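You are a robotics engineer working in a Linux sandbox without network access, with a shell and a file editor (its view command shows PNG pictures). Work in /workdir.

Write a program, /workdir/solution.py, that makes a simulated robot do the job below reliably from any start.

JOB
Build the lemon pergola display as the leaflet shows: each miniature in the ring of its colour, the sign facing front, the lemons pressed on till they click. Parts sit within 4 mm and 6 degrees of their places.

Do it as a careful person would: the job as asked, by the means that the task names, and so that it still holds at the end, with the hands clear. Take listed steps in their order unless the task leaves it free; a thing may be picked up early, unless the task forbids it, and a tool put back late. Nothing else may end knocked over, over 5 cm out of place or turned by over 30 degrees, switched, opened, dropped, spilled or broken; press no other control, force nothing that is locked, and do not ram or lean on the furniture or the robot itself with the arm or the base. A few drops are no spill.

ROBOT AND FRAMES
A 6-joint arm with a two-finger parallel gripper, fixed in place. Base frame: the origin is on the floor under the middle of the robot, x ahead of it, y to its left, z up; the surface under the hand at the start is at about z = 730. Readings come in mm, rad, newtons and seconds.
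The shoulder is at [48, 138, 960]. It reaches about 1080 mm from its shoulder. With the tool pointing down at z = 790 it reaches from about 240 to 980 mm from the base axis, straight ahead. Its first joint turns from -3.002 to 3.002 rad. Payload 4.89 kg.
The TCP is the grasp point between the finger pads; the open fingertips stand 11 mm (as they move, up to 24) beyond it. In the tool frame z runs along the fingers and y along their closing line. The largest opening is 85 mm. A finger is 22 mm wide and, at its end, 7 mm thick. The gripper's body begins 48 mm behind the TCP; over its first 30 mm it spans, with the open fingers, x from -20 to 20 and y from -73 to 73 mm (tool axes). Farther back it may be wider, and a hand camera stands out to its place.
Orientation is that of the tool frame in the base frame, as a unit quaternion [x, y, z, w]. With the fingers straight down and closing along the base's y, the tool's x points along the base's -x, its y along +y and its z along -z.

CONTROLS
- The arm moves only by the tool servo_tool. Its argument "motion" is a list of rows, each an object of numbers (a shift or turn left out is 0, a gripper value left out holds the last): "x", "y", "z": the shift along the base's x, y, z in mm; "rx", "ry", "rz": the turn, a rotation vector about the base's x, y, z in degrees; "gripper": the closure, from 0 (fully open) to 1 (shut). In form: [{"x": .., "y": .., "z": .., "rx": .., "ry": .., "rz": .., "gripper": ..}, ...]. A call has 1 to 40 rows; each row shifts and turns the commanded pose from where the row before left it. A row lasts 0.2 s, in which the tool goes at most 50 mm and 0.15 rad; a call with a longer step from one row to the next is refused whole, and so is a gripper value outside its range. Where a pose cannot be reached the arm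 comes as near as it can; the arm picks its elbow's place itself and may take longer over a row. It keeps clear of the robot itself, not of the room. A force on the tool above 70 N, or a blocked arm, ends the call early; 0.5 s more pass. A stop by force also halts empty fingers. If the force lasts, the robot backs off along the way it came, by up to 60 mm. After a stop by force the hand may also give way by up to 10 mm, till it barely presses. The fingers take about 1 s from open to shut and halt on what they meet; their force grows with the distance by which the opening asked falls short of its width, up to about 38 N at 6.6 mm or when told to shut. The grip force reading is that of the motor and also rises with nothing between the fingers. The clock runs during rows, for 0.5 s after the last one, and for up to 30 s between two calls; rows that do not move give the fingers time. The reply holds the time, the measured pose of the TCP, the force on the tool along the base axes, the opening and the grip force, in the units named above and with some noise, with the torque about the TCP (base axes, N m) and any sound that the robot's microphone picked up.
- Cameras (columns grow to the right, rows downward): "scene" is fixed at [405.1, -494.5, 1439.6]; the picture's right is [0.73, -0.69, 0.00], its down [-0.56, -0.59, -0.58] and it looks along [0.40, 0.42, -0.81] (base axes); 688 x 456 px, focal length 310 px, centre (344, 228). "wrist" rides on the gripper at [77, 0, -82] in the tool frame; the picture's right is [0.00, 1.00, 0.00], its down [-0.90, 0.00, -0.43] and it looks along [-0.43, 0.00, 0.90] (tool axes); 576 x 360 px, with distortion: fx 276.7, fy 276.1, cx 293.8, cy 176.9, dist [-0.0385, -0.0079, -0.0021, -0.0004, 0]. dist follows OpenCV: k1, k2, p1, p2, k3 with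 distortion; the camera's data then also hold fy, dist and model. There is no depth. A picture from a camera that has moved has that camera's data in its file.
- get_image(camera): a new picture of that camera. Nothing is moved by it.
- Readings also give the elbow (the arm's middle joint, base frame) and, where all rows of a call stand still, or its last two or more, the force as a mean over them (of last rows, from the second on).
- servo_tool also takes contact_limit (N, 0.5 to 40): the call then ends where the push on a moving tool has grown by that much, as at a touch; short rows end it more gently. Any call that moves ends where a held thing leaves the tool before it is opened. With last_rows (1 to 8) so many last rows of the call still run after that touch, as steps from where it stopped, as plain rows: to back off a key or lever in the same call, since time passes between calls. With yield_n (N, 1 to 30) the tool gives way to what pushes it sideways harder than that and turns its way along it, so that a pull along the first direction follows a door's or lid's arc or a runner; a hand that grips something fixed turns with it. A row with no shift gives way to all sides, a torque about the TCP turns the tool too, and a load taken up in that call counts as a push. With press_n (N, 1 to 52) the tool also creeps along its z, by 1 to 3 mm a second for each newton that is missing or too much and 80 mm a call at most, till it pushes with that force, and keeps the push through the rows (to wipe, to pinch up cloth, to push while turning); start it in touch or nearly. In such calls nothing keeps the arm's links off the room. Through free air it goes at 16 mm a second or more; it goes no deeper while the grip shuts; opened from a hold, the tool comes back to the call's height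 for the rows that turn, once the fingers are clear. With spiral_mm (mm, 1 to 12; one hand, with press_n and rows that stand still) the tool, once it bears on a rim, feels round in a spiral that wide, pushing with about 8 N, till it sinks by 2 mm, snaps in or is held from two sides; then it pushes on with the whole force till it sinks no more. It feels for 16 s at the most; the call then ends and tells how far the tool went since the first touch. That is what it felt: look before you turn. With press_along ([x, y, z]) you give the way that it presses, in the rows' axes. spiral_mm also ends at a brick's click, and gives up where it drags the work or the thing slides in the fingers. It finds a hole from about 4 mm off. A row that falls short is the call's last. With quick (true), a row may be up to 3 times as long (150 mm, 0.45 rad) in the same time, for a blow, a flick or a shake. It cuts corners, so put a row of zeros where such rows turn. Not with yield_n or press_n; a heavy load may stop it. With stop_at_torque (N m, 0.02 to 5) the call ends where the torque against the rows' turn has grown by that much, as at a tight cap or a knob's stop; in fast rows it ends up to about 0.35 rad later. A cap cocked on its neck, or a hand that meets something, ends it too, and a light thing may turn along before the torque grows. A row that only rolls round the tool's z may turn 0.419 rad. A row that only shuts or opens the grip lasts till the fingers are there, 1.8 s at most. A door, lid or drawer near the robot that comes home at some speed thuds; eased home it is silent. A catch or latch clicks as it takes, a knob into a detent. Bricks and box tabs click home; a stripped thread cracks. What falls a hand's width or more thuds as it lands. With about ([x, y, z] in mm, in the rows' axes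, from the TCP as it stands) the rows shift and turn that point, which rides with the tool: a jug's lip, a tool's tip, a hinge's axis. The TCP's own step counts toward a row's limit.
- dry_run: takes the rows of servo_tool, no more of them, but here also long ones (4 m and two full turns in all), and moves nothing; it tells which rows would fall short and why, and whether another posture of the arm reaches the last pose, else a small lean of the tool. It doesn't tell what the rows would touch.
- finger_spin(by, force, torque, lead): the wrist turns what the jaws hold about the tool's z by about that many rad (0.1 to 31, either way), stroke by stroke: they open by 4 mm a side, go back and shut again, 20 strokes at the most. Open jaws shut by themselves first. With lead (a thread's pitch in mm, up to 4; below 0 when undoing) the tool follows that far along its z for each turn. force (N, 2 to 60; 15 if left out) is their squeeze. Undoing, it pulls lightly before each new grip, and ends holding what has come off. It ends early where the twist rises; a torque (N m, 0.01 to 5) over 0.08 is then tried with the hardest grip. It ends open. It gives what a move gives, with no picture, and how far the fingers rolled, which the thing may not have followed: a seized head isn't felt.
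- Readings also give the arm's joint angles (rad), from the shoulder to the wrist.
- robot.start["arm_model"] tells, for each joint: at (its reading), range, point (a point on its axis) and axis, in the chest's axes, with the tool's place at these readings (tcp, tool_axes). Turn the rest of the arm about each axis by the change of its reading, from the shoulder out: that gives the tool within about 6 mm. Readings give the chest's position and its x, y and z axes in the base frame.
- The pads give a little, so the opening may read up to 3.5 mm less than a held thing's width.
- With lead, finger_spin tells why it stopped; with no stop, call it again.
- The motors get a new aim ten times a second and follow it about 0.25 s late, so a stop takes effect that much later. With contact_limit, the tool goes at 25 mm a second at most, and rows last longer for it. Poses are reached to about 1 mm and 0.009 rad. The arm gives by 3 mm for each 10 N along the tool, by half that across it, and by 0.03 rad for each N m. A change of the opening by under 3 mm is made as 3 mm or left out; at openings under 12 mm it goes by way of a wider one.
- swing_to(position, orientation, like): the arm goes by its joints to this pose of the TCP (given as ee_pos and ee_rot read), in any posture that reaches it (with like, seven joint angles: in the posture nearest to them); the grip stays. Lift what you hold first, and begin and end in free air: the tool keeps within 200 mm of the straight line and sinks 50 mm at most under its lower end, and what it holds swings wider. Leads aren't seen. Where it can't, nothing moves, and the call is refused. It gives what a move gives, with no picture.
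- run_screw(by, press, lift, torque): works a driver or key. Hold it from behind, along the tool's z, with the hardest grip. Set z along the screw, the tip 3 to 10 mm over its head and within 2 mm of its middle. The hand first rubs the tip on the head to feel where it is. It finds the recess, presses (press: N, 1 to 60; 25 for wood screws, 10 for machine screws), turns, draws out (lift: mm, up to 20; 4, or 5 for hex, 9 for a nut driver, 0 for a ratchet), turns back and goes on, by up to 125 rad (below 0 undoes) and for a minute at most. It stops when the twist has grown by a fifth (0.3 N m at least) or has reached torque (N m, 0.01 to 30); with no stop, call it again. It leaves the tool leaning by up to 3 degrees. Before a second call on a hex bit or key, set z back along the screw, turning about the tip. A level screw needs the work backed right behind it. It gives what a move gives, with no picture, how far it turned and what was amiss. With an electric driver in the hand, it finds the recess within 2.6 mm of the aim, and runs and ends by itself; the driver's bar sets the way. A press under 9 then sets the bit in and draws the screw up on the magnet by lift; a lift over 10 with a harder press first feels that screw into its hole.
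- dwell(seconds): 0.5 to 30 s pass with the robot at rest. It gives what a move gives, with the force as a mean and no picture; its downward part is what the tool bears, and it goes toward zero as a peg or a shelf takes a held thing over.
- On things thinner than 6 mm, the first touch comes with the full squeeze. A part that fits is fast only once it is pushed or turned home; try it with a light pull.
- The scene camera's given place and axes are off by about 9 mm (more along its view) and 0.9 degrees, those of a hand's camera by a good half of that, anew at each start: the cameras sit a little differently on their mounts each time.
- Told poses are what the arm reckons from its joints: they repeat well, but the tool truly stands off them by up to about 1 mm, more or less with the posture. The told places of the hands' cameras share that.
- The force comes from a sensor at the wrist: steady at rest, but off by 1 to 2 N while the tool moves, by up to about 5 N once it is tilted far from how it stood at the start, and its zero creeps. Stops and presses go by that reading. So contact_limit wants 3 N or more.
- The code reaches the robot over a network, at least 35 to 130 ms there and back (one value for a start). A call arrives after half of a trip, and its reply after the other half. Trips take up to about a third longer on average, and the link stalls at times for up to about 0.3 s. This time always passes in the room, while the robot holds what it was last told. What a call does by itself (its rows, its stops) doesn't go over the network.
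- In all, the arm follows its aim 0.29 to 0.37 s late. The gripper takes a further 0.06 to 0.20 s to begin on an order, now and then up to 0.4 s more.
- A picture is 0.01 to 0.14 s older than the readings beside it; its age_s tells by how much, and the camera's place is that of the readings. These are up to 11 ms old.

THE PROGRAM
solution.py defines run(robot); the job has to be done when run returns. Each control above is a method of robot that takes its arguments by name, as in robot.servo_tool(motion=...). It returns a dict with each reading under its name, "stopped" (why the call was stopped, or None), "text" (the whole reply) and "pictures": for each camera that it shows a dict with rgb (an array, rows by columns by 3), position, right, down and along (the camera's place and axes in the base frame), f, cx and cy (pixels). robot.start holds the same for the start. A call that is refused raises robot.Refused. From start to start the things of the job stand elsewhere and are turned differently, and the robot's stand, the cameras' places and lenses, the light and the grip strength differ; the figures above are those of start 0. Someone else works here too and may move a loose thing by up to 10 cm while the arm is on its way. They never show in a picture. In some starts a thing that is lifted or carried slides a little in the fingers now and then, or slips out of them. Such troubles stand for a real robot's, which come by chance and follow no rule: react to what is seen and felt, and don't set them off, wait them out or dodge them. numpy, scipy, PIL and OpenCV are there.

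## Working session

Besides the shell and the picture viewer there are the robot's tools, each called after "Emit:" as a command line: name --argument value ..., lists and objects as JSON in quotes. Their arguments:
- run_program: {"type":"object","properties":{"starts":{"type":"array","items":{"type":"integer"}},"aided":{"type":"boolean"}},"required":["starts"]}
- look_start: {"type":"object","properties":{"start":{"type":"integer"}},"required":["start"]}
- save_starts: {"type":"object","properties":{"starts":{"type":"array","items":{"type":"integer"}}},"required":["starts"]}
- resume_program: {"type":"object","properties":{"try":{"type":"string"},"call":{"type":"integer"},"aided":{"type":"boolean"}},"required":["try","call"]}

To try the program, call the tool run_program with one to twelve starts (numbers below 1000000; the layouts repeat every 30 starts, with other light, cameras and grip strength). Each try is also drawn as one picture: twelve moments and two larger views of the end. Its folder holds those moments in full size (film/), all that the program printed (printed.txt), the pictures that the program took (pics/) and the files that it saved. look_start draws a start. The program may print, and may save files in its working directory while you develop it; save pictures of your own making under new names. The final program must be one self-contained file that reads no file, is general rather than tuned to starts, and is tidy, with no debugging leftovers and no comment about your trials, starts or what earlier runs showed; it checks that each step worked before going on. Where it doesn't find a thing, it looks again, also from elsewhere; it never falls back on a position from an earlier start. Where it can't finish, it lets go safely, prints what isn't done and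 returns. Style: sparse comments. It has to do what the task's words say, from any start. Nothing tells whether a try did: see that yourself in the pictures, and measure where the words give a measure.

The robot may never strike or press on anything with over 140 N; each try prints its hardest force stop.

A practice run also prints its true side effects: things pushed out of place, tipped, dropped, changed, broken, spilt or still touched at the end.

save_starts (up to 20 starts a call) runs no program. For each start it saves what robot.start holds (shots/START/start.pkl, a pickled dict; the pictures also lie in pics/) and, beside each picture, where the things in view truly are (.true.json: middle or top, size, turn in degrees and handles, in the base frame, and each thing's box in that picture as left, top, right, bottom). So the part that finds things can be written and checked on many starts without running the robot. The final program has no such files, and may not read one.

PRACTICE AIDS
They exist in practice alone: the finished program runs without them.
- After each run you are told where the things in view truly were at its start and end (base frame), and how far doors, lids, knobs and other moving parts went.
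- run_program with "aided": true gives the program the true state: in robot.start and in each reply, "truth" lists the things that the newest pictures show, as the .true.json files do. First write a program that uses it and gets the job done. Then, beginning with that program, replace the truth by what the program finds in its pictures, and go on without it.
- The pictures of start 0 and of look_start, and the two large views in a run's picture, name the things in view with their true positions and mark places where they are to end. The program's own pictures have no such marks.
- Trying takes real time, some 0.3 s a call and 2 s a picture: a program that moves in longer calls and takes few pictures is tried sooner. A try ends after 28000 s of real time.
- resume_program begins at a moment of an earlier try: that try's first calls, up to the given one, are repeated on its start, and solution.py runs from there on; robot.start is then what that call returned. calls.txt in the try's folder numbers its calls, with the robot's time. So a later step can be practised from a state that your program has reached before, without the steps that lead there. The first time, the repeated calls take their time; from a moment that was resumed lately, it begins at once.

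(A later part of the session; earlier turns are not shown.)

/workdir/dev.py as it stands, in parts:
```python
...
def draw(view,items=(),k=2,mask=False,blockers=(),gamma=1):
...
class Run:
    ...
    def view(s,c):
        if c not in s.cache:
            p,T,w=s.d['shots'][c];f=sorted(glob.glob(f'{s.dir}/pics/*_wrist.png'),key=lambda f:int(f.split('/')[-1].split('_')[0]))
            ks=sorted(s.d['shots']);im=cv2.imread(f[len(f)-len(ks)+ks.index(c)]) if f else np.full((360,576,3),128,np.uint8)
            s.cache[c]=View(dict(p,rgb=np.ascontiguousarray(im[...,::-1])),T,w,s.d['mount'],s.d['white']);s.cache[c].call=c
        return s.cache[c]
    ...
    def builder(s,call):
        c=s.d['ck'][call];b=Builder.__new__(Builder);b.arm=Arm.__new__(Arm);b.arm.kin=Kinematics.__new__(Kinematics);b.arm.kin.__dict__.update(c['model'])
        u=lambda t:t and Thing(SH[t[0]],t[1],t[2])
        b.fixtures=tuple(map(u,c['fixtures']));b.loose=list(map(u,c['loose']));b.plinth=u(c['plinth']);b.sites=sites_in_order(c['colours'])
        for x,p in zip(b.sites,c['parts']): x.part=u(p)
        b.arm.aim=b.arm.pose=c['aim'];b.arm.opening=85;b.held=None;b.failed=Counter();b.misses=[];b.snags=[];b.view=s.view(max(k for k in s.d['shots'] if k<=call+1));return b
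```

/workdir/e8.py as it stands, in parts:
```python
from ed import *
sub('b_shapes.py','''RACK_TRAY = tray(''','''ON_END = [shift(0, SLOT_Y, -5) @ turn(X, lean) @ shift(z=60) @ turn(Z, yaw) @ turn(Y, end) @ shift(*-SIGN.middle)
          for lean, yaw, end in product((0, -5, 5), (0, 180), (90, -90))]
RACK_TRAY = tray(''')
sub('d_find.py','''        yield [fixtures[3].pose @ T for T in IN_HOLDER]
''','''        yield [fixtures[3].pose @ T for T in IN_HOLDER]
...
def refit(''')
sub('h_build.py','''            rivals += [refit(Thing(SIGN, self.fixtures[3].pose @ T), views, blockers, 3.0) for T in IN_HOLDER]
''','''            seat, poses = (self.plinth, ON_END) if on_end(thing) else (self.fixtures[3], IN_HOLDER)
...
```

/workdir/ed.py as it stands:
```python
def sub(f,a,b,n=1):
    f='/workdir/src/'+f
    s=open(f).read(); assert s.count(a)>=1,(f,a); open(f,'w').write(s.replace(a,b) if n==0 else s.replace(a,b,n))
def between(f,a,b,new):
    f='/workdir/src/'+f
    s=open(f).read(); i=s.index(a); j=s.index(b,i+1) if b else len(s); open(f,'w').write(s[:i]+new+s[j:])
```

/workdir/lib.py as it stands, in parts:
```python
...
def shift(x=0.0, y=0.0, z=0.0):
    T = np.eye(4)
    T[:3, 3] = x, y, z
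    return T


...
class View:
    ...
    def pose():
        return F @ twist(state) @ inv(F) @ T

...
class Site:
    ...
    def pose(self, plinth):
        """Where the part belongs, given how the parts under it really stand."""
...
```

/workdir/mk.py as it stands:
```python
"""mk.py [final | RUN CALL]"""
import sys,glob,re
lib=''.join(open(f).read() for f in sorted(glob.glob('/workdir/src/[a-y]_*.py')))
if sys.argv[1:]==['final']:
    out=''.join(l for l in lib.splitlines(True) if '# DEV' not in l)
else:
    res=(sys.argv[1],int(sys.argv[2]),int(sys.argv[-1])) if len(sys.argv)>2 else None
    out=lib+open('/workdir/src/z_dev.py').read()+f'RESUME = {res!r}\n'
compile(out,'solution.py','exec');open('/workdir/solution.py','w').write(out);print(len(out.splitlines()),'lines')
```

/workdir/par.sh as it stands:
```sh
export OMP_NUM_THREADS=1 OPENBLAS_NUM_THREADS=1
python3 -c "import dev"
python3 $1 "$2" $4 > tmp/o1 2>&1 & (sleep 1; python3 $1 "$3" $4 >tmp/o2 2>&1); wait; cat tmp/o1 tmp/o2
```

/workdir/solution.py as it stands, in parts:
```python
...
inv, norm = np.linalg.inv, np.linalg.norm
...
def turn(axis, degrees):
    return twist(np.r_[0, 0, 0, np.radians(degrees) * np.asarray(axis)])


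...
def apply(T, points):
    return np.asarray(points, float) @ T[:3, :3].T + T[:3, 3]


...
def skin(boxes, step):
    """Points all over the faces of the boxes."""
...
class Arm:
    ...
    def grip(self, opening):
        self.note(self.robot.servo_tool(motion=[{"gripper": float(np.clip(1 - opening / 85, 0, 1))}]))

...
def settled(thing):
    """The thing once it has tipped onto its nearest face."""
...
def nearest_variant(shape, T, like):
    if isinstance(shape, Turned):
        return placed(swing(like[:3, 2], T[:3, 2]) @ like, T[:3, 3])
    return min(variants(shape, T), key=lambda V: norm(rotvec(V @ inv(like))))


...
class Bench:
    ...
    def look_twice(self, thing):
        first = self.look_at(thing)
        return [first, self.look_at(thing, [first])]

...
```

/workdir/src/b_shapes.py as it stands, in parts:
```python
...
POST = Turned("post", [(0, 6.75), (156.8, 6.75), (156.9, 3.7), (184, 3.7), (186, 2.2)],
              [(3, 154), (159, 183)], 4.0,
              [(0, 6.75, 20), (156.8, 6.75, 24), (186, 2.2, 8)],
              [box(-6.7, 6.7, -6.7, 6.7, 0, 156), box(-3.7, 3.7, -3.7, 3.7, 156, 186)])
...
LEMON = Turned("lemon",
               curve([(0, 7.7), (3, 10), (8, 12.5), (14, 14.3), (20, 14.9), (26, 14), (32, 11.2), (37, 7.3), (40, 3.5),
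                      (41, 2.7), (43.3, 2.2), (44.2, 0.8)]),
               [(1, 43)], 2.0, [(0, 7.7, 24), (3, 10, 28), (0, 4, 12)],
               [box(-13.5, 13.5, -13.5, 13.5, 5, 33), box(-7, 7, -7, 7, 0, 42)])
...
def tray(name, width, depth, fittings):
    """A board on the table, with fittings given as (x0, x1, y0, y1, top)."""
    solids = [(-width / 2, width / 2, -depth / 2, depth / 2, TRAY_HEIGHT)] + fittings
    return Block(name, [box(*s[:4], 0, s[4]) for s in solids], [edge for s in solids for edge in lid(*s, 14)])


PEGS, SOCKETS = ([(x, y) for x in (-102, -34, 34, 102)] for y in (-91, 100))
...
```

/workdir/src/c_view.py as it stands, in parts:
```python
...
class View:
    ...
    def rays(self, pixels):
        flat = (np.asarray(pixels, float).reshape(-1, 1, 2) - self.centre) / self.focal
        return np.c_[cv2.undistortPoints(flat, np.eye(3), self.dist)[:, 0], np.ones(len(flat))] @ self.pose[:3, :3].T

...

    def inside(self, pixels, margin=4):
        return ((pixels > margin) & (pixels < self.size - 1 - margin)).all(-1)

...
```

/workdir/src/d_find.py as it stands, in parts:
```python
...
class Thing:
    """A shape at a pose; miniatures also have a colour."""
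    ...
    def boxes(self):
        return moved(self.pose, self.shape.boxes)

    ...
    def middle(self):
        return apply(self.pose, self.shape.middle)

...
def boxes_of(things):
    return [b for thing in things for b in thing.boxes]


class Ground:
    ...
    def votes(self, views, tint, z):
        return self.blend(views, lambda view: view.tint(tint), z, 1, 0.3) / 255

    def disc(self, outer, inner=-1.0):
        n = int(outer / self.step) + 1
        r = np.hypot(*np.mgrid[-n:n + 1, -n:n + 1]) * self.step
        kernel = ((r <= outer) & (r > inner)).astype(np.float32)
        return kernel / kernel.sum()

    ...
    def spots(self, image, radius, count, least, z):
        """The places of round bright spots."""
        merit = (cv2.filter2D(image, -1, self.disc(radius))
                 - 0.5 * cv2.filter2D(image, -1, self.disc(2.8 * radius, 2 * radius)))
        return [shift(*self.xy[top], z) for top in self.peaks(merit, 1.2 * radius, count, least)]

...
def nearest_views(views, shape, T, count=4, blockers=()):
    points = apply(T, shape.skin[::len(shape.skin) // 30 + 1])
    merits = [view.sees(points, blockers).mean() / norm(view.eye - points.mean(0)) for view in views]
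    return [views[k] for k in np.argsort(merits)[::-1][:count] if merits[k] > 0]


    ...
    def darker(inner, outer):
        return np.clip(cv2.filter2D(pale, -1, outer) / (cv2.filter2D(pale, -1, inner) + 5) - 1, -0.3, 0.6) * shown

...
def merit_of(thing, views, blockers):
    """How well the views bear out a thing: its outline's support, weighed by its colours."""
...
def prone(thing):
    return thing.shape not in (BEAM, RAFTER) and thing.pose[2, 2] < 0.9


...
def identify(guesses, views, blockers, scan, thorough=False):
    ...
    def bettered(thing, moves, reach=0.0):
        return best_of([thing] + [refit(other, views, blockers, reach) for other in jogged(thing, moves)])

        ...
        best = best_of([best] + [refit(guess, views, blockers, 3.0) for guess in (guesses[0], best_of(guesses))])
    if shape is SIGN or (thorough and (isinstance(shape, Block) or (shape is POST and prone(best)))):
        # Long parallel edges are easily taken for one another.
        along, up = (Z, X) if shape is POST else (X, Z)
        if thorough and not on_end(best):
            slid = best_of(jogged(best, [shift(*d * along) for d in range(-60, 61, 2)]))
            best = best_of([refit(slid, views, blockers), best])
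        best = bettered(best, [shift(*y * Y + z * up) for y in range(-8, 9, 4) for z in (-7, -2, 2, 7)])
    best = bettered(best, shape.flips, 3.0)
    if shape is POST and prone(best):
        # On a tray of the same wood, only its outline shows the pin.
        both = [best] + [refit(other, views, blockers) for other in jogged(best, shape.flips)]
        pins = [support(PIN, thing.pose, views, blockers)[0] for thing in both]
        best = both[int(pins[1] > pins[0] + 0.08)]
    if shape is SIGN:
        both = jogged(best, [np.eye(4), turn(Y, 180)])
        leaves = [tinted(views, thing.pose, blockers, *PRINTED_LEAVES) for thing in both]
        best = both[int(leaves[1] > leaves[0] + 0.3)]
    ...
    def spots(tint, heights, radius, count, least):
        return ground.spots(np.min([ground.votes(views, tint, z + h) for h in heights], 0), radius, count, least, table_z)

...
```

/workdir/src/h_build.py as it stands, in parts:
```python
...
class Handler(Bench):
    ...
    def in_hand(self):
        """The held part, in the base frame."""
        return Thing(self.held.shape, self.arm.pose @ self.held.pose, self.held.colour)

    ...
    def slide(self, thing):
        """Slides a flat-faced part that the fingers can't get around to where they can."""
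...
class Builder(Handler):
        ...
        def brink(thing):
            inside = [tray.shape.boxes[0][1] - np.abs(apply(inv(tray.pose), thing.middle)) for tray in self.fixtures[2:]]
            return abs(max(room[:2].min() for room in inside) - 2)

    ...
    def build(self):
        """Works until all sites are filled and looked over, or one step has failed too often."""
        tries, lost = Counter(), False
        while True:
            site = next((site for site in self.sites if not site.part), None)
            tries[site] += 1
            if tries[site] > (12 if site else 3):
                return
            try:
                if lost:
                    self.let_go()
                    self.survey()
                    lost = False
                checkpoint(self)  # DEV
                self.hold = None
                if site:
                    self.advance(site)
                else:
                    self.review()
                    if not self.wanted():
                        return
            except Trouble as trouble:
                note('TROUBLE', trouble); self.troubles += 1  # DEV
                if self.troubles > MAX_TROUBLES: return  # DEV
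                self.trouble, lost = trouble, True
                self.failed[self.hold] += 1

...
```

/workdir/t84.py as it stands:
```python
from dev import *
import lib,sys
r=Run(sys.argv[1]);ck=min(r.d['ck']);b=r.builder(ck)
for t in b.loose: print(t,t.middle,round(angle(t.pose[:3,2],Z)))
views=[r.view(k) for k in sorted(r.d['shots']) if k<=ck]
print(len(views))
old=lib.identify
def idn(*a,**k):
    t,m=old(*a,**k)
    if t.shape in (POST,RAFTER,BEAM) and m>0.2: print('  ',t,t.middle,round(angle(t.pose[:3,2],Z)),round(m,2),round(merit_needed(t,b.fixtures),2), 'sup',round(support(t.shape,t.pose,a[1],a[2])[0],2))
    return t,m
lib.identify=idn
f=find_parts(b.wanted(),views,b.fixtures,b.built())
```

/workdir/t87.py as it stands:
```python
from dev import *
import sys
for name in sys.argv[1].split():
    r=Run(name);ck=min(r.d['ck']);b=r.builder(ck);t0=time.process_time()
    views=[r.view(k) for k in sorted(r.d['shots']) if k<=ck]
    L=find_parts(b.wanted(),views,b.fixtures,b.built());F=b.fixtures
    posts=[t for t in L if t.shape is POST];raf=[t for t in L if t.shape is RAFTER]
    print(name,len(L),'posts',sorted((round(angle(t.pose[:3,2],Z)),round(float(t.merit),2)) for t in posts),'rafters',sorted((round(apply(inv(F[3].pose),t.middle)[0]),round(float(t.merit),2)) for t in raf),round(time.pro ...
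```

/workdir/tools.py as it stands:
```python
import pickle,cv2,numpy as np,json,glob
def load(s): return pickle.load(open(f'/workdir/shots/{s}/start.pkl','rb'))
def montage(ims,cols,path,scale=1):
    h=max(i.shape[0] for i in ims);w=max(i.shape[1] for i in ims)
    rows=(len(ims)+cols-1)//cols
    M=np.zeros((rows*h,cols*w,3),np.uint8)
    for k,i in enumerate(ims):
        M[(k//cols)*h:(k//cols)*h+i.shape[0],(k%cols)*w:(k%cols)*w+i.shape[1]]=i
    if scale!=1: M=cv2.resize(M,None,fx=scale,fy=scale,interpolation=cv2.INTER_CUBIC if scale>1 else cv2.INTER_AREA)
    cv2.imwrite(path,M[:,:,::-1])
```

```bash
cd /workdir && python3 t84.py 047_start56 | grep post; cat > t88.py <<'E'
from dev import *
import sys
r=Run(sys.argv[1]);ck=min(r.d['ck']);b=r.builder(ck)
views=[r.view(k) for k in sorted(r.d['shots']) if k<=ck]
Ts=[b.fixtures[2].pose@shift(*p,8) for p in SOCKETS]
vs=nearest_views(views,POST,Ts[1])
tiles=[draw(v,[(POST,T) for T in Ts],1) for v in vs]
cv2.imwrite('tmp/a.png',np.vstack([np.hstack(tiles[i:i+2]) for i in range(0,len(tiles),2)])[...,::-1])
for T in Ts: print(merit_of(Thing(POST,T),nearest_views(views,POST,T),boxes_of(b.fixtures[2:])))
E
python3 t88.py 047_start56
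```

```text
post [804.59 470.34 831.91] 0
post [805.52 266.57 831.75] 0
post [805.18 334.5  831.63] 0
post [ 704.03 -269.44  745.31] 89
   post [804.59 470.34 831.91] 0 0.98 0.45 sup 0.83
   post [805.22 402.36 802.96] 180 0.85 0.57 sup 0.85
   post [805.18 334.5  831.63] 0 0.92 0.45 sup 0.77
   post [805.51 266.57 831.75] 0 0.96 0.45 sup 0.81
   post [805.21 402.36 802.94] 180 0.85 0.57 sup 0.85
   post [ 672.39 -206.42  761.48] 90 0.55 0.57 sup 0.43
   post [ 669.8  -310.31  763.13] 90 0.54 0.57 sup 0.41
   post [ 702.79 -269.12  744.69] 90 0.53 0.57 sup 0.4
   post [ 858.57 -235.35  755.76] 92 0.57 0.57 sup 0.57
   post [ 806.45 -205.27  763.17] 93 0.43 0.57 sup 0.39
   post [ 855.37 -323.79  757.25] 91 0.48 0.57 sup 0.48
   post [ 824.71 -239.88  763.03] 89 0.32 0.57 sup 0.2
   post [ 699.1  -221.56  756.87] 88 0.33 0.57 sup 0.19
   post [ 826.26 -263.59  755.98] 92 0.32 0.57 sup 0.2
   post [828.28 393.71 760.98] 78 0.25 0.57 sup 0.2
   post [ 694.78 -242.19  748.72] 90 0.33 0.57 sup 0.19
   post [ 672.37 -206.4   761.44] 90 0.55 0.57 sup 0.43
   post [ 675.53 -214.83  743.97] 90 0.48 0.57 sup 0.37
   post [ 670.47 -296.65  759.73] 90 0.5 0.57 sup 0.36
   post [ 670.56 -320.13  746.83] 90 0.5 0.57 sup 0.37
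   post [ 672.8  -253.28  760.17] 90 0.56 0.57 sup 0.41
   post [ 704.03 -269.44  745.31] 89 0.56 0.57 sup 0.42
   post [ 859.45 -235.49  754.47] 92 0.56 0.57 sup 0.56
   post [ 856.78 -234.83  758.47] 95 0.55 0.57 sup 0.55
   post [805.22 402.36 802.96] 180 0.85 0.57 sup 0.85
   post [788.54 471.77 827.39] 0 0.4 0.45 sup 0.4
   post [ 498.73 -192.58  808.96] 175 0.3 0.65 sup 0.3
   post [ 672.63 -214.72  743.85] 90 0.5 0.57 sup 0.4
   post [ 670.12 -310.17  754.5 ] 89 0.52 0.57 sup 0.4
   post [ 842.42 -235.8   741.43] 88 0.61 0.57 sup 0.47
   post [ 853.96 -342.62  758.77] 88 0.45 0.57 sup 0.45
   post [ 792.83 -234.67  743.73] 89 0.52 0.57 sup 0.38
   post [827.6  393.94 759.97] 76 0.26 0.57 sup 0.21
   post [ 819.11 -225.94  757.22] 91 0.35 0.57 sup 0.21
   post [ 823.65 -286.74  756.54] 90 0.24 0.57 sup 0.24
   post [ 792.16 -318.5   740.37] 91 0.57 0.57 sup 0.57
0.9470826638469083
0.8126173643539051
0.8950399036873441
0.9009328174582542
```

View /workdir/tmp/a.png

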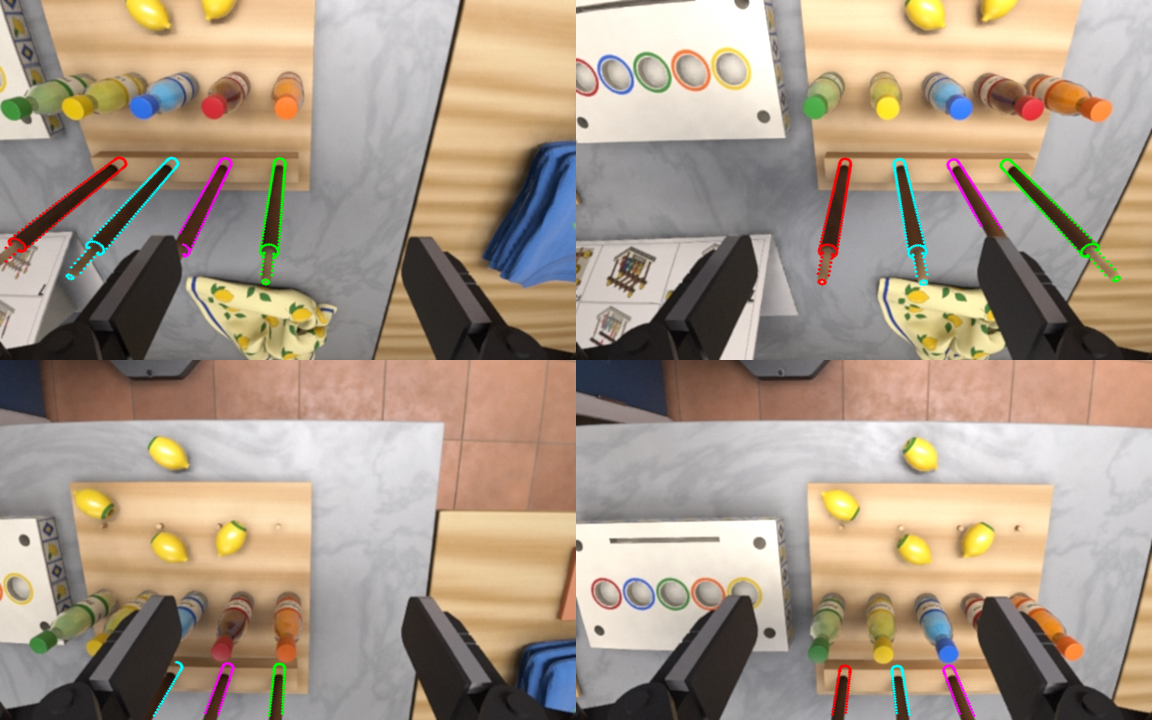

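```bash
cd /workdir && python3 - <<'E'
from ed import *
sub('d_find.py','''    best = bettered(best, shape.flips, 3.0)
    if shape is POST and prone(best):''','''    if shape is not POST or prone(best):
        best = bettered(best, shape.flips, 3.0)
    if shape is POST and prone(best):''')
E
time sh par.sh t87.py "047_start56 050_start32" "064_start9 068_start86"
python3 mk.py final; grep -n 'DEV\|note(' solution.py; awk 'length>122{print FILENAME": "FNR": "length}' solution.py; python3 -m pyflakes solution.py 2>&1 | head; python3 - <<'E'
import re,collections
s=open('/workdir/solution.py').read()
c=collections.Counter(re.findall(r'[A-Za-z_]\w*',s))
import ast
t=ast.parse(s)
names=set()
for n in ast.walk(t):
    if isinstance(n,(ast.FunctionDef,ast.ClassDef)): names.add(n.name)
    if isinstance(n,ast.Name) and isinstance(n.ctx,ast.Store): names.add(n.id)
    if isinstance(n,ast.Attribute) and isinstance(n.ctx,ast.Store): names.add(n.attr)
    if isinstance(n,ast.alias): names.add(n.asname or n.name)
    if isinstance(n,ast.arg): names.add(n.arg)
print([n for n in names if c[n]<2])
# unused locals
for f in ast.walk(t):
    if isinstance(f,ast.FunctionDef):
        st={n.id for n in ast.walk(f) if isinstance(n,ast.Name) and isinstance(n.ctx,ast.Store)}|{a.arg for a in f.args.args}
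        ld={n.id for n in ast.walk(f) if isinstance(n,ast.Name) and isinstance(n.ctx,ast.Load)}
        if st-ld-{'_','self'}: print(f.name,st-ld-{'_'})
E
tail -25 solution.py | cat -A | tail -8
```

```text
047_start56 20 posts [(0, 0.84), (0, 0.92), (0, 0.96), (0, 0.98)] rafters [(-169, 0.74), (-65, 0.7), (-16, 0.59), (35, 0.74)] 41
050_start32 20 posts [(0, 0.93), (0, 1.01), (0, 1.03), (0, 1.04)] rafters [(-115, 0.65), (-65, 0.63), (-15, 0.74), (34, 0.72)] 26
064_start9 20 posts [(0, 0.93), (0, 1.0), (0, 1.01), (0, 1.01)] rafters [(-115, 0.57), (-70, 0.76), (-16, 0.64), (35, 0.76)] 30
068_start86 20 posts [(0, 0.93), (0, 0.98), (0, 1.0), (0, 1.0)] rafters [(-65, 0.73), (-17, 0.61), (-7, 0.53), (35, 0.75)] 28
2285 lines
1081:        self.note(robot.start)
1084:    def note(self, reply):
1120:                self.note(self.robot.servo_tool(motion=rows, **options))
1157:        self.note(self.robot.servo_tool(motion=[{"gripper": float(np.clip(1 - opening / 85, 0, 1))}]))
solution.py: 271: 137
solution.py: 293: 123
solution.py: 747: 127
solution.py: 1690: 123
solution.py: 2125: 123
solution.py: 2182: 126
python3.13: No module named pyflakes
['on_plane', 'run']
            print(f"Not sure: the {site} may not sit right.")$
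    missing = Counter(str(Thing(shape, None, colour)) for shape, colour in builder.wanted())$
    if missing:$
        print(f"Not placed: {', '.join(f'{count} x {name}' for name, count in missing.items())}; {builder.trouble}.")$
    else:$
        print("All parts are placed.")$
$
$
real	1m8.185s
user	2m5.421s
sys	0m0.742s
```

```bash
cd /workdir && grep -l CRASH runs/0[3-6]*/log.txt; grep -n 'rays(\|on_plane' src/*.py; for n in 271 293 747 1690 2125 2182; do sed -n ${n}p solution.py; done; awk 'length>120{n++}END{print n}' solution.py; grep -n '^# ---' -B3 solution.py | grep -v '^--$' | cut -c1-80 | head -50
```

```text
runs/040_start23/log.txt
src/c_view.py:57:    def rays(self, pixels):
src/c_view.py:61:    def on_plane(self, pixels, z):
src/c_view.py:62:        rays = self.rays(pixels)
                [(0.5, 14.7, 28), (16, 15.2, 28), (22.5, 15.2, 28), (42.5, 15.2, 28), (49, 15.2, 28), (88.5, 8.85, 20), (102, 8.85, 24)],
PRINTED_LEAVES = "green", np.array([(x + dx, -2.6, z) for x in (-48, 54) for dx, z in ((-8, 32), (-9.5, 23), (4, 30))]), -Y
    seeds = ground.patches(pale, (-130, 130, -80, 80), (-145, 145, -95, 95), range(yaw - 44, yaw + 45, 2), 3, 20, plinth[2, 3])
        """T, shifted along the closing line to where the fingers have most room between a part and what lies beside it."""
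        return boxes_of(Thing(site.shape, self.plinth.pose @ site.plan) for site in self.sites[:last + 1] if not site.part)
                views = self.look_twice(below.part if below.shape is POST else Thing(site.shape, site.pose(self.plinth.pose)))
18
24-    """A step did not work out."""
25-
26-
27:# ---------------------------------------------------------------- geometry
155-    return np.vstack([e[0] for e in edges]), np.vstack([e[1] for e in edges]
156-
157-
158:# ---------------------------------------------------------------- the kit
325-                                                            [(210, 0, 0), (2
326-
327-
328:# ---------------------------------------------------------------- the hand
364-    return [(np.vstack([pad, pad * [1, -1, 1]]), 0), (skin(boxes[1:6] + boxe
365-
366-
367:# ---------------------------------------------------------------- pictures
620-    return pose(), support(shape, pose(), views, blockers)[0]
621-
622-
623:# ---------------------------------------------------------------- finding t
1001-            found.append(thing)
1002-            sought[thing.kind] -= 1
1003-    return found
1004:# ---------------------------------------------------------------- the arm
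1168-    return placed(R, np.asarray(target) - distance * sight - apply(R, CAMER
1169-
1170-
1171:# ---------------------------------------------------------------- holds an
1304-    return bottles + [Site(SIGN, 0, SLOT_Y, -SIGN_SINK, SIGN_SINK)] + posts
1305-
1306-
1307:# ---------------------------------------------------------------- moving a
1571-    return [COLOURS[k] for k in linear_sum_assignment(np.square(misses))[1]
1572-
1573-
1574:# ---------------------------------------------------------------- handling
1862-                for _, T in sorted(places, key=lambda p: p[0]) for yaw in (
1863-
1864-
1865:# ---------------------------------------------------------------- building
```

```bash
cd /workdir && python3 - <<'E'
from ed import *
between('c_view.py','    def rays(self, pixels):','    def inside(self','')
sub('b_shapes.py','(49, 15.2, 28), (88.5, 8.85, 20), (102, 8.85, 24)],','(49, 15.2, 28),\n                 (88.5, 8.85, 20), (102, 8.85, 24)],')
sub('b_shapes.py','''PRINTED_LEAVES = "green", np.array([(x + dx, -2.6, z) for x in (-48, 54) for dx, z in ((-8, 32), (-9.5, 23), (4, 30))]), -Y''',
'''PRINTED_LEAVES = "green", np.array([(x + dx, -2.6, z) for x in (-48, 54)
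                                    for dx, z in ((-8, 32), (-9.5, 23), (4, 30))]), -Y''')
sub('d_find.py','''(-145, 145, -95, 95), range(yaw - 44, yaw + 45, 2), 3, 20, plinth[2, 3])''','''(-145, 145, -95, 95),
                           range(yaw - 44, yaw + 45, 2), 3, 20, plinth[2, 3])''')
sub('h_build.py','"""T, shifted along the closing line to where the fingers have most room between a part and what lies beside it."""',
 '"""T, shifted along the closing line to where the fingers have most room beside a part."""')
sub('h_build.py','''        return boxes_of(Thing(site.shape, self.plinth.pose @ site.plan) for site in self.sites[:last + 1] if not site.part)''',
'''        return boxes_of(Thing(site.shape, self.plinth.pose @ site.plan)
                        for site in self.sites[:last + 1] if not site.part)''')
sub('h_build.py','''                views = self.look_twice(below.part if below.shape is POST else Thing(site.shape, site.pose(self.plinth.pose)))''',
'''                spot = below.part if below.shape is POST else Thing(site.shape, site.pose(self.plinth.pose))
                views = self.look_twice(spot)''')
sub('h_build.py','''                self.trouble, lost = trouble, True
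''','''                print(f"Looking again: {trouble}.")
                self.trouble, lost = trouble, True
''')
s=open('src/d_find.py').read().rstrip('\n')+'\n\n\n';open('src/d_find.py','w').write(s)
s=open('mk.py').read().replace("if '# DEV' not in l)\n","if '# DEV' not in l).rstrip()+'\\n'\n");open('mk.py','w').write(s)
E
python3 mk.py final; awk 'length>120{print FNR": "length": "$0}' solution.py
```

```text
2283 lines
171: 121:         self.tint, self.core, self.likely, self.wobble, self.flips, self.marks = tint, core, likely, wobble, flips, marks
366: 122:     return [(np.vstack([pad, pad * [1, -1, 1]]), 0), (skin(boxes[1:6] + boxes[7:12], 11), 1.5), (skin(boxes[12:], 16), 6)]
729: 121:     ring = np.minimum(darker(ground.disc(20.6, 16), ground.disc(27, 22)), darker(ground.disc(20.6, 16), ground.disc(12)))
810: 121:     return place @ shift(z=centres[k] - points[:, 2].min()) @ turn(Y, -np.degrees(slopes[k])) @ R @ shift(*-shape.middle)
929: 122:         return ground.spots(np.min([ground.votes(views, tint, z + h) for h in heights], 0), radius, count, least, table_z)
1597: 122:                 for cost, T in ((0, thing.pose), (2, settled(thing).pose)) for aside in (0, -2.5, 2.5) for up in (0, 1.5)]
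1769: 121:         # One picture tells little about depth, so it must speak clearly for a slide. Of a thin part it shows too little.
1929: 122:         """Lowers a beam just over the tips of its pins; tells whether it took both, as else it swivels in the fingers."""
2007: 122:         """What the views tell of a placed part: it is "good", "high", "astray" or "gone"; None where they are unclear."""
2139: 121:             inside = [tray.shape.boxes[0][1] - np.abs(apply(inv(tray.pose), thing.middle)) for tray in self.fixtures[2:]]
2143: 121:         return sorted((t for t in self.loose if t.shape is LEMON and prone(t) and brink(t) < 10 and t.middle[0] < front),
2199: 121:             goal = nearest_variant(below.shape, self.plinth.pose @ below.plan, self.in_hand().pose) @ inv(self.held.pose)
```

```bash
cd /workdir && python3 - <<'E'
from ed import *
sub('b_shapes.py','''        self.tint, self.core, self.likely, self.wobble, self.flips, self.marks = tint, core, likely, wobble, flips, marks''',
'''        self.tint, self.core, self.likely = tint, core, likely
        self.wobble, self.flips, self.marks = wobble, flips, marks''')
sub('b_shapes.py','''11), 1.5), (skin(boxes[12:], 16), 6)]''','''11), 1.5),
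            (skin(boxes[12:], 16), 6)]''')
sub('d_find.py','''    ring = np.minimum(darker(ground.disc(20.6, 16), ground.disc(27, 22)), darker(ground.disc(20.6, 16), ground.disc(12)))''',
'''    ring = np.minimum(*(darker(ground.disc(20.6, 16), beside) for beside in (ground.disc(27, 22), ground.disc(12))))''')
sub('d_find.py','''    return place @ shift(z=centres[k] - points[:, 2].min()) @ turn(Y, -np.degrees(slopes[k])) @ R @ shift(*-shape.middle)''',
'''    middle = place @ shift(z=centres[k] - points[:, 2].min())
    return middle @ turn(Y, -np.degrees(slopes[k])) @ R @ shift(*-shape.middle)''')
sub('d_find.py','''        return ground.spots(np.min([ground.votes(views, tint, z + h) for h in heights], 0), radius, count, least, table_z)''',
'''        votes = np.min([ground.votes(views, tint, z + h) for h in heights], 0)
        return ground.spots(votes, radius, count, least, table_z)''')
sub('h_build.py','''(2, settled(thing).pose)) for aside in''','''(2, settled(thing).pose))
                for aside in''')
sub('h_build.py','# One picture tells little about depth, so it must speak clearly for a slide. Of a thin part it shows too little.',
 '# One picture tells little about depth, so it must speak clearly for a slide; a thin part shows too little.')
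sub('h_build.py','"""Lowers a beam just over the tips of its pins; tells whether it took both, as else it swivels in the fingers."""',
 '"""Lowers a beam just over the tips of its pins; tells whether it took both, as else it swivels in the grip."""')
sub('h_build.py','"""What the views tell of a placed part: it is "good", "high", "astray" or "gone"; None where they are unclear."""',
 '"""What the views tell of a placed part: "good", "high", "astray" or "gone"; None where they are unclear."""')
sub('h_build.py','''            inside = [tray.shape.boxes[0][1] - np.abs(apply(inv(tray.pose), thing.middle)) for tray in self.fixtures[2:]]''',
'''            inside = [t.shape.boxes[0][1] - np.abs(apply(inv(t.pose), thing.middle)) for t in self.fixtures[2:]]''')
sub('h_build.py','''        return sorted((t for t in self.loose if t.shape is LEMON and prone(t) and brink(t) < 10 and t.middle[0] < front),
                      key=brink)''','''        lemons = [t for t in self.loose if t.shape is LEMON and prone(t) and t.middle[0] < front]
        return sorted((t for t in lemons if brink(t) < 10), key=brink)''')
sub('h_build.py','''            goal = nearest_variant(below.shape, self.plinth.pose @ below.plan, self.in_hand().pose) @ inv(self.held.pose)''',
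'''            straight = nearest_variant(below.shape, self.plinth.pose @ below.plan, self.in_hand().pose)
            goal = straight @ inv(self.held.pose)''')
E
python3 mk.py final; awk 'length>120{print FNR": "length": "$0}' solution.py
```

```text
2289 lines
```

Emit:
run_program --starts '[60,61,62,63,64,65]'

```text
start 60: the program ran to its end; ended at 1140 s after 616 calls; force stops 0; side effects: none; picture: runs/069_start60/film.png
truly, at the start (base frame, mm): tiled pergola plinth middle [635.0, -128.0, 744.0], turned -13.0 degrees; chestnut post middle [758.0, 317.0, 831.0], turned -95.0 degrees; chestnut post middle [752.0, 250.0, 831.0], turned -95.0 degrees; chestnut post middle [746.0, 182.0, 831.0], turned -95.0 degrees; chestnut post middle [740.0, 114.0, 831.0], turned -95.0 degrees; notched beam middle [788.0, -411.0, 754.0], turned -90.0 degrees; notched beam middle [740.0, -411.0, 754.0], turned -90.0 degrees; pergola rafter middle [598.0, -296.0, 754.0], turned -90.0 degrees; pergola rafter middle [598.0, -346.0, 754.0], turned -90.0 degrees; pergola rafter middle [627.0, -404.0, 754.0], turned -91.0 degrees; pergola rafter middle [838.0, -352.0, 738.0], turned 166.0 degrees; lemon display miniature middle [650.0, 167.0, 789.0], turned -82.0 degrees; melon display miniature middle [664.0, 337.0, 789.0], turned -115.0 degrees; pistachio display miniature middle [645.0, 110.0, 789.0], turned -71.0 degrees; aniseed display miniature middle [654.0, 224.0, 789.0], turned -93.0 degrees; berry display miniature middle [659.0, 281.0, 789.0], turned -104.0 degrees
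truly, at the end (base frame, mm): tiled pergola plinth middle [635.0, -128.0, 744.0], turned -13.0 degrees; chestnut post middle [755.0, -99.0, 829.0], turned -130.0 degrees; chestnut post middle [515.0, -159.0, 829.0], turned -133.0 degrees; chestnut post middle [540.0, -51.0, 829.0], turned -117.0 degrees; notched beam middle [648.0, -75.0, 901.0], turned -12.0 degrees; notched beam middle [623.0, -182.0, 901.0], turned -12.0 degrees; pergola rafter middle [565.0, -113.0, 905.0], turned 167.0 degrees; pergola rafter middle [611.0, -124.0, 905.0], turned -13.0 degrees; pergola rafter middle [659.0, -133.0, 905.0], turned 167.0 degrees; pergola rafter middle [706.0, -145.0, 905.0], turned -13.0 degrees; lemon display miniature middle [552.0, -105.0, 801.0], turned -109.0 degrees; melon display miniature middle [593.0, -114.0, 801.0], turned -158.0 degrees; pistachio display miniature middle [636.0, -123.0, 801.0], turned -99.0 degrees; aniseed display miniature middle [677.0, -132.0, 801.0], turned -135.0 degrees; berry display miniature middle [720.0, -141.0, 801.0], turned -146.0 degrees; pergola sign middle [621.0, -187.0, 769.0], turned -13.0 degrees
All parts are placed.

start 61: the program ran to its end; ended at 1271 s after 722 calls; force stops 0; side effects: none; picture: runs/069_start61/film.png
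truly, at the start (base frame, mm): tiled pergola plinth middle [631.0, -94.0, 744.0], turned 44.0 degrees; chestnut post middle [748.0, 321.0, 831.0], turned -90.0 degrees; chestnut post middle [748.0, 253.0, 831.0], turned -90.0 degrees; chestnut post middle [748.0, 185.0, 831.0], turned -90.0 degrees; chestnut post middle [748.0, 117.0, 831.0], turned -90.0 degrees; notched beam middle [873.0, -457.0, 738.0], turned 71.0 degrees; notched beam middle [756.0, -475.0, 754.0], turned 104.0 degrees; pergola rafter middle [589.0, -313.0, 754.0], turned -89.0 degrees; pergola rafter middle [590.0, -363.0, 754.0], turned -89.0 degrees; pergola rafter middle [591.0, -413.0, 754.0], turned -89.0 degrees; pergola rafter middle [592.0, -463.0, 754.0], turned -89.0 degrees; lemon display miniature middle [653.0, 162.0, 789.0], turned -77.0 degrees; melon display miniature middle [653.0, 333.0, 789.0], turned -110.0 degrees; pistachio display miniature middle [653.0, 105.0, 789.0], turned -66.0 degrees; aniseed display miniature middle [653.0, 219.0, 789.0], turned -88.0 degrees; berry display miniature middle [653.0, 276.0, 789.0], turned -99.0 degrees
truly, at the end (base frame, mm): tiled pergola plinth middle [631.0, -94.0, 744.0], turned 44.0 degrees; chestnut post middle [590.0, -210.0, 829.0], turned -151.0 degrees; chestnut post middle [513.0, -131.0, 829.0], turned -135.0 degrees; chestnut post middle [670.0, 22.0, 829.0], turned -105.0 degrees; chestnut post middle [748.0, -57.0, 829.0], turned -106.0 degrees; notched beam middle [592.0, -55.0, 901.0], turned -136.0 degrees; notched beam middle [669.0, -134.0, 901.0], turned 44.0 degrees; pergola rafter middle [579.0, -145.0, 905.0], turned -136.0 degrees; pergola rafter middle [614.0, -112.0, 905.0], turned -136.0 degrees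; pergola rafter middle [682.0, -44.0, 905.0], turned -136.0 degrees; pergola rafter middle [648.0, -78.0, 905.0], turned -135.0 degrees; lemon display miniature middle [566.0, -151.0, 801.0], turned -107.0 degrees; melon display miniature middle [596.0, -121.0, 801.0], turned -111.0 degrees; pistachio display miniature middle [627.0, -91.0, 801.0], turned -67.0 degrees; aniseed display miniature middle [658.0, -60.0, 801.0], turned -88.0 degrees; berry display miniature middle [688.0, -30.0, 801.0], turned -99.0 degrees
Looking again: the beam has slid in the fingers.
All parts are placed.

start 62: the program ran to its end; ended at 1094 s after 613 calls; force stops 0; side effects: none; picture: runs/069_start62/film.png
truly, at the start (base frame, mm): tiled pergola plinth middle [692.0, -116.0, 744.0], turned -89.0 degrees; chestnut post middle [820.0, 324.0, 831.0], turned -90.0 degrees; chestnut post middle [820.0, 256.0, 831.0], turned -90.0 degrees; chestnut post middle [820.0, 188.0, 831.0], turned -90.0 degrees; chestnut post middle [820.0, 120.0, 831.0], turned -90.0 degrees; notched beam middle [901.0, -457.0, 744.0], turned -117.0 degrees; notched beam middle [803.0, -415.0, 754.0], turned -90.0 degrees; pergola rafter middle [662.0, -299.0, 754.0], turned -90.0 degrees; pergola rafter middle [662.0, -349.0, 754.0], turned -90.0 degrees; pergola rafter middle [662.0, -399.0, 754.0], turned -90.0 degrees; pergola rafter middle [661.0, -449.0, 754.0], turned -90.0 degrees; lemon display miniature middle [725.0, 165.0, 789.0], turned -77.0 degrees; melon display miniature middle [725.0, 336.0, 789.0], turned -110.0 degrees; pistachio display miniature middle [725.0, 108.0, 789.0], turned -66.0 degrees; aniseed display miniature middle [738.0, 222.0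, 789.0], turned -157.0 degrees; berry display miniature middle [725.0, 279.0, 789.0], turned -99.0 degrees
truly, at the end (base frame, mm): tiled pergola plinth middle [692.0, -116.0, 744.0], turned -89.0 degrees; chestnut post middle [745.0, -6.0, 829.0], turned -119.0 degrees; chestnut post middle [639.0, -227.0, 829.0], turned -134.0 degrees; chestnut post middle [635.0, -7.0, 829.0], turned -104.0 degrees; notched beam middle [747.0, -115.0, 901.0], turned 91.0 degrees; notched beam middle [637.0, -117.0, 901.0], turned -89.0 degrees; pergola rafter middle [693.0, -188.0, 905.0], turned 91.0 degrees; pergola rafter middle [691.0, -44.0, 905.0], turned -89.0 degrees; pergola rafter middle [692.0, -92.0, 905.0], turned -89.0 degrees; pergola rafter middle [693.0, -141.0, 905.0], turned -89.0 degrees; lemon display miniature middle [696.0, -30.0, 801.0], turned -91.0 degrees; melon display miniature middle [696.0, -74.0, 801.0], turned -64.0 degrees; pistachio display miniature middle [697.0, -115.0, 801.0], turned -125.0 degrees; aniseed display miniature middle [698.0, -159.0, 801.0], turned 159.0 degrees; berry display miniature middle [699.0, -201.0, 801.0], turned -172.0 degrees; pergola sign middle [632.0, -118.0, 769.0], turned -89.0 degrees
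All parts are placed.

start 63: the program ran to its end; ended at 1164 s after 621 calls; force stops 0; side effects: none; picture: runs/069_start63/film.png
truly, at the start (base frame, mm): tiled pergola plinth middle [769.0, -160.0, 744.0], turned -2.0 degrees; chestnut post middle [848.0, 271.0, 831.0], turned -90.0 degrees; chestnut post middle [848.0, 203.0, 831.0], turned -90.0 degrees; chestnut post middle [848.0, 135.0, 831.0], turned -90.0 degrees; chestnut post middle [848.0, 67.0, 831.0], turned -90.0 degrees; notched beam middle [908.0, -482.0, 754.0], turned -93.0 degrees; notched beam middle [860.0, -479.0, 754.0], turned -93.0 degrees; pergola rafter middle [723.0, -306.0, 735.0], turned -93.0 degrees; pergola rafter middle [722.0, -407.0, 754.0], turned -93.0 degrees; pergola rafter middle [726.0, -473.0, 754.0], turned -94.0 degrees; pergola rafter middle [716.0, -506.0, 754.0], turned -93.0 degrees; lemon display miniature middle [753.0, 112.0, 789.0], turned -77.0 degrees; melon display miniature middle [753.0, 283.0, 789.0], turned -110.0 degrees; pistachio display miniature middle [753.0, 55.0, 789.0], turned -66.0 degrees; aniseed display miniature middle [753.0, 169.0, 789.0], turned -88.0 degrees; berry display miniature middle [753.0, 226.0, 789.0], turned -99.0 degrees
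truly, at the end (base frame, mm): tiled pergola plinth middle [769.0, -160.0, 744.0], turned -2.0 degrees; chestnut post middle [661.0, -100.0, 829.0], turned -122.0 degrees; chestnut post middle [882.0, -110.0, 829.0], turned -108.0 degrees; chestnut post middle [656.0, -210.0, 829.0], turned -122.0 degrees; chestnut post middle [876.0, -219.0, 829.0], turned -107.0 degrees; notched beam middle [772.0, -105.0, 901.0], turned -2.0 degrees; notched beam middle [765.0, -215.0, 901.0], turned -2.0 degrees; pergola rafter middle [841.0, -162.0, 905.0], turned 177.0 degrees; pergola rafter middle [697.0, -158.0, 905.0], turned -3.0 degrees; pergola rafter middle [793.0, -160.0, 905.0], turned 177.0 degrees; pergola rafter middle [745.0, -159.0, 905.0], turned 177.0 degrees; lemon display miniature middle [684.0, -151.0, 801.0], turned -109.0 degrees; melon display miniature middle [725.0, -153.0, 801.0], turned -142.0 degrees; pistachio display miniature middle [768.0, -154.0, 801.0], turned -84.0 degrees; aniseed display miniature middle [811.0, -156.0, 801.0], turned -105.0 degrees; berry display miniature middle [854.0, -158.0, 801.0], turned -131.0 degrees
All parts are placed.

start 64: the program ran to its end; ended at 1189 s after 651 calls; force stops 0; side effects: none; picture: runs/069_start64/film.png
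truly, at the start (base frame, mm): tiled pergola plinth middle [695.0, -100.0, 744.0], turned 87.0 degrees; chestnut post middle [819.0, 318.0, 831.0], turned -89.0 degrees; chestnut post middle [820.0, 250.0, 831.0], turned -89.0 degrees; chestnut post middle [821.0, 182.0, 831.0], turned -89.0 degrees; chestnut post middle [823.0, 114.0, 831.0], turned -89.0 degrees; notched beam middle [886.0, -362.0, 741.0], turned 82.0 degrees; notched beam middle [790.0, -411.0, 754.0], turned -90.0 degrees; pergola rafter middle [648.0, -296.0, 754.0], turned -90.0 degrees; pergola rafter middle [648.0, -346.0, 754.0], turned -90.0 degrees; pergola rafter middle [667.0, -389.0, 754.0], turned 96.0 degrees; pergola rafter middle [648.0, -446.0, 754.0], turned -90.0 degrees; lemon display miniature middle [727.0, 157.0, 789.0], turned -76.0 degrees; melon display miniature middle [744.0, 339.0, 789.0], turned -141.0 degrees; pistachio display miniature middle [728.0, 100.0, 789.0], turned -65.0 degrees; aniseed display miniature middle [726.0, 214.0, 789.0], turned -87.0 degrees; berry display miniature middle [725.0, 271.0, 789.0], turned -98.0 degrees
truly, at the end (base frame, mm): tiled pergola plinth middle [695.0, -100.0, 744.0], turned 87.0 degrees; chestnut post middle [645.0, 12.0, 829.0], turned -108.0 degrees; chestnut post middle [635.0, -207.0, 829.0], turned -138.0 degrees; chestnut post middle [755.0, 7.0, 829.0], turned -93.0 degrees; notched beam middle [640.0, -97.0, 901.0], turned -92.0 degrees; notched beam middle [750.0, -103.0, 901.0], turned -93.0 degrees; pergola rafter middle [698.0, -29.0, 905.0], turned 87.0 degrees; pergola rafter middle [692.0, -173.0, 905.0], turned -93.0 degrees; pergola rafter middle [696.0, -76.0, 905.0], turned 87.0 degrees;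 pergola rafter middle [693.0, -125.0, 905.0], turned -93.0 degrees; lemon display miniature middle [686.0, -186.0, 801.0], turned -109.0 degrees; melon display miniature middle [687.0, -143.0, 801.0], turned -100.0 degrees; pistachio display miniature middle [689.0, -100.0, 801.0], turned -8.0 degrees; aniseed display miniature middle [692.0, -57.0, 801.0], turned -45.0 degrees; berry display miniature middle [694.0, -14.0, 801.0], turned -55.0 degrees; pergola sign middle [755.0, -103.0, 769.0], turned 87.0 degrees
All parts are placed.

start 65: the program ran to its end; ended at 1063 s after 586 calls; force stops 0; side effects: none; picture: runs/069_start65/film.png
truly, at the start (base frame, mm): tiled pergola plinth middle [622.0, 49.0, 744.0], turned -109.0 degrees; chestnut post middle [763.0, 471.0, 831.0], turned -91.0 degrees; chestnut post middle [762.0, 403.0, 831.0], turned -91.0 degrees; chestnut post middle [761.0, 335.0, 831.0], turned -91.0 degrees; chestnut post middle [760.0, 267.0, 831.0], turned -91.0 degrees; notched beam middle [838.0, -307.0, 744.0], turned 57.0 degrees; notched beam middle [739.0, -270.0, 754.0], turned -92.0 degrees; pergola rafter middle [601.0, -150.0, 754.0], turned -92.0 degrees; pergola rafter middle [599.0, -200.0, 754.0], turned -92.0 degrees; pergola rafter middle [583.0, -292.0, 754.0], turned 99.0 degrees; pergola rafter middle [713.0, -247.0, 746.0], turned -3.0 degrees; lemon display miniature middle [665.0, 313.0, 789.0], turned -78.0 degrees; melon display miniature middle [668.0, 484.0, 789.0], turned -111.0 degrees; pistachio display miniature middle [665.0, 256.0, 789.0], turned -67.0 degrees; aniseed display miniature middle [666.0, 370.0, 789.0], turned -89.0 degrees; berry display miniature middle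 [667.0, 427.0, 789.0], turned -100.0 degrees
truly, at the end (base frame, mm): tiled pergola plinth middle [622.0, 49.0, 744.0], turned -109.0 degrees; chestnut post middle [710.0, 135.0, 829.0], turned -109.0 degrees; chestnut post middle [535.0, -37.0, 829.0], turned -139.0 degrees; chestnut post middle [605.0, 171.0, 829.0], turned -109.0 degrees; chestnut post middle [638.0, -72.0, 829.0], turned -123.0 degrees; notched beam middle [570.0, 67.0, 901.0], turned 71.0 degrees; notched beam middle [674.0, 31.0, 901.0], turned -109.0 degrees; pergola rafter middle [645.0, 118.0, 905.0], turned -109.0 degrees; pergola rafter middle [630.0, 72.0, 905.0], turned -109.0 degrees; pergola rafter middle [615.0, 26.0, 905.0], turned 71.0 degrees; pergola rafter middle [599.0, -19.0, 905.0], turned -109.0 degrees; lemon display miniature middle [655.0, 129.0, 801.0], turned -97.0 degrees; melon display miniature middle [640.0, 88.0, 801.0], turned -114.0 degrees; pistachio display miniature middle [627.0, 48.0, 801.0], turned -145.0 degrees; aniseed display miniature middle [613.0, 8.0, 801.0], turned 177.0 degrees; berry display miniature middle [599.0, -33.0, 801.0], turned -178.0 degrees
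All parts are placed.
```

```bash
cd /workdir; cmp solution.py runs/069_start60/solution.py && echo same; ls runs/069_start60 runs/069_start60/film; tail -5 runs/069_start60/calls.txt | cut -c1-250; for d in runs/069*; do echo $d snaps $(grep -ci 'snap\|click' $d/calls.txt) thuds $(grep -ci 'thud' $d/calls.txt); done
```

```text
same
runs/069_start60:
calls.txt
film
film.png
pics
printed.txt
solution.py

runs/069_start60/film:
00_0s.png
01_66s.png
02_96s.png
03_141s.png
04_197s.png
05_280s.png
06_357s.png
07_492s.png
08_684s.png
09_894s.png
10_992s.png
11_1140s.png
612 1128.1 s servo_tool
613 1128.2 s get_image
614 1130.7 s servo_tool
615 1130.8 s get_image
616 1139.9 s servo_tool
runs/069_start60 snaps 0 thuds 0
runs/069_start61 snaps 0 thuds 0
runs/069_start62 snaps 0 thuds 0
runs/069_start63 snaps 0 thuds 0
runs/069_start64 snaps 0 thuds 0
runs/069_start65 snaps 0 thuds 0
```

```bash
cd /workdir && cat > t89.py <<'E'
import glob,sys,cv2,numpy as np
rows=[]
for d in sorted(glob.glob(f'runs/{sys.argv[1]}*')):
    f=sorted(glob.glob(f'{d}/pics/*_wrist.png'),key=lambda f:int(f.split('/')[-1].split('_')[0]))
    ims=[cv2.imread(x) for x in f[-3:]]
    row=np.hstack(ims);cv2.putText(row,d[5:],(5,22),0,.7,(255,0,255),2);rows.append(row)
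cv2.imwrite('tmp/a.png',np.vstack(rows))
E
python3 t89.py 069
```

```text
(no output)
```

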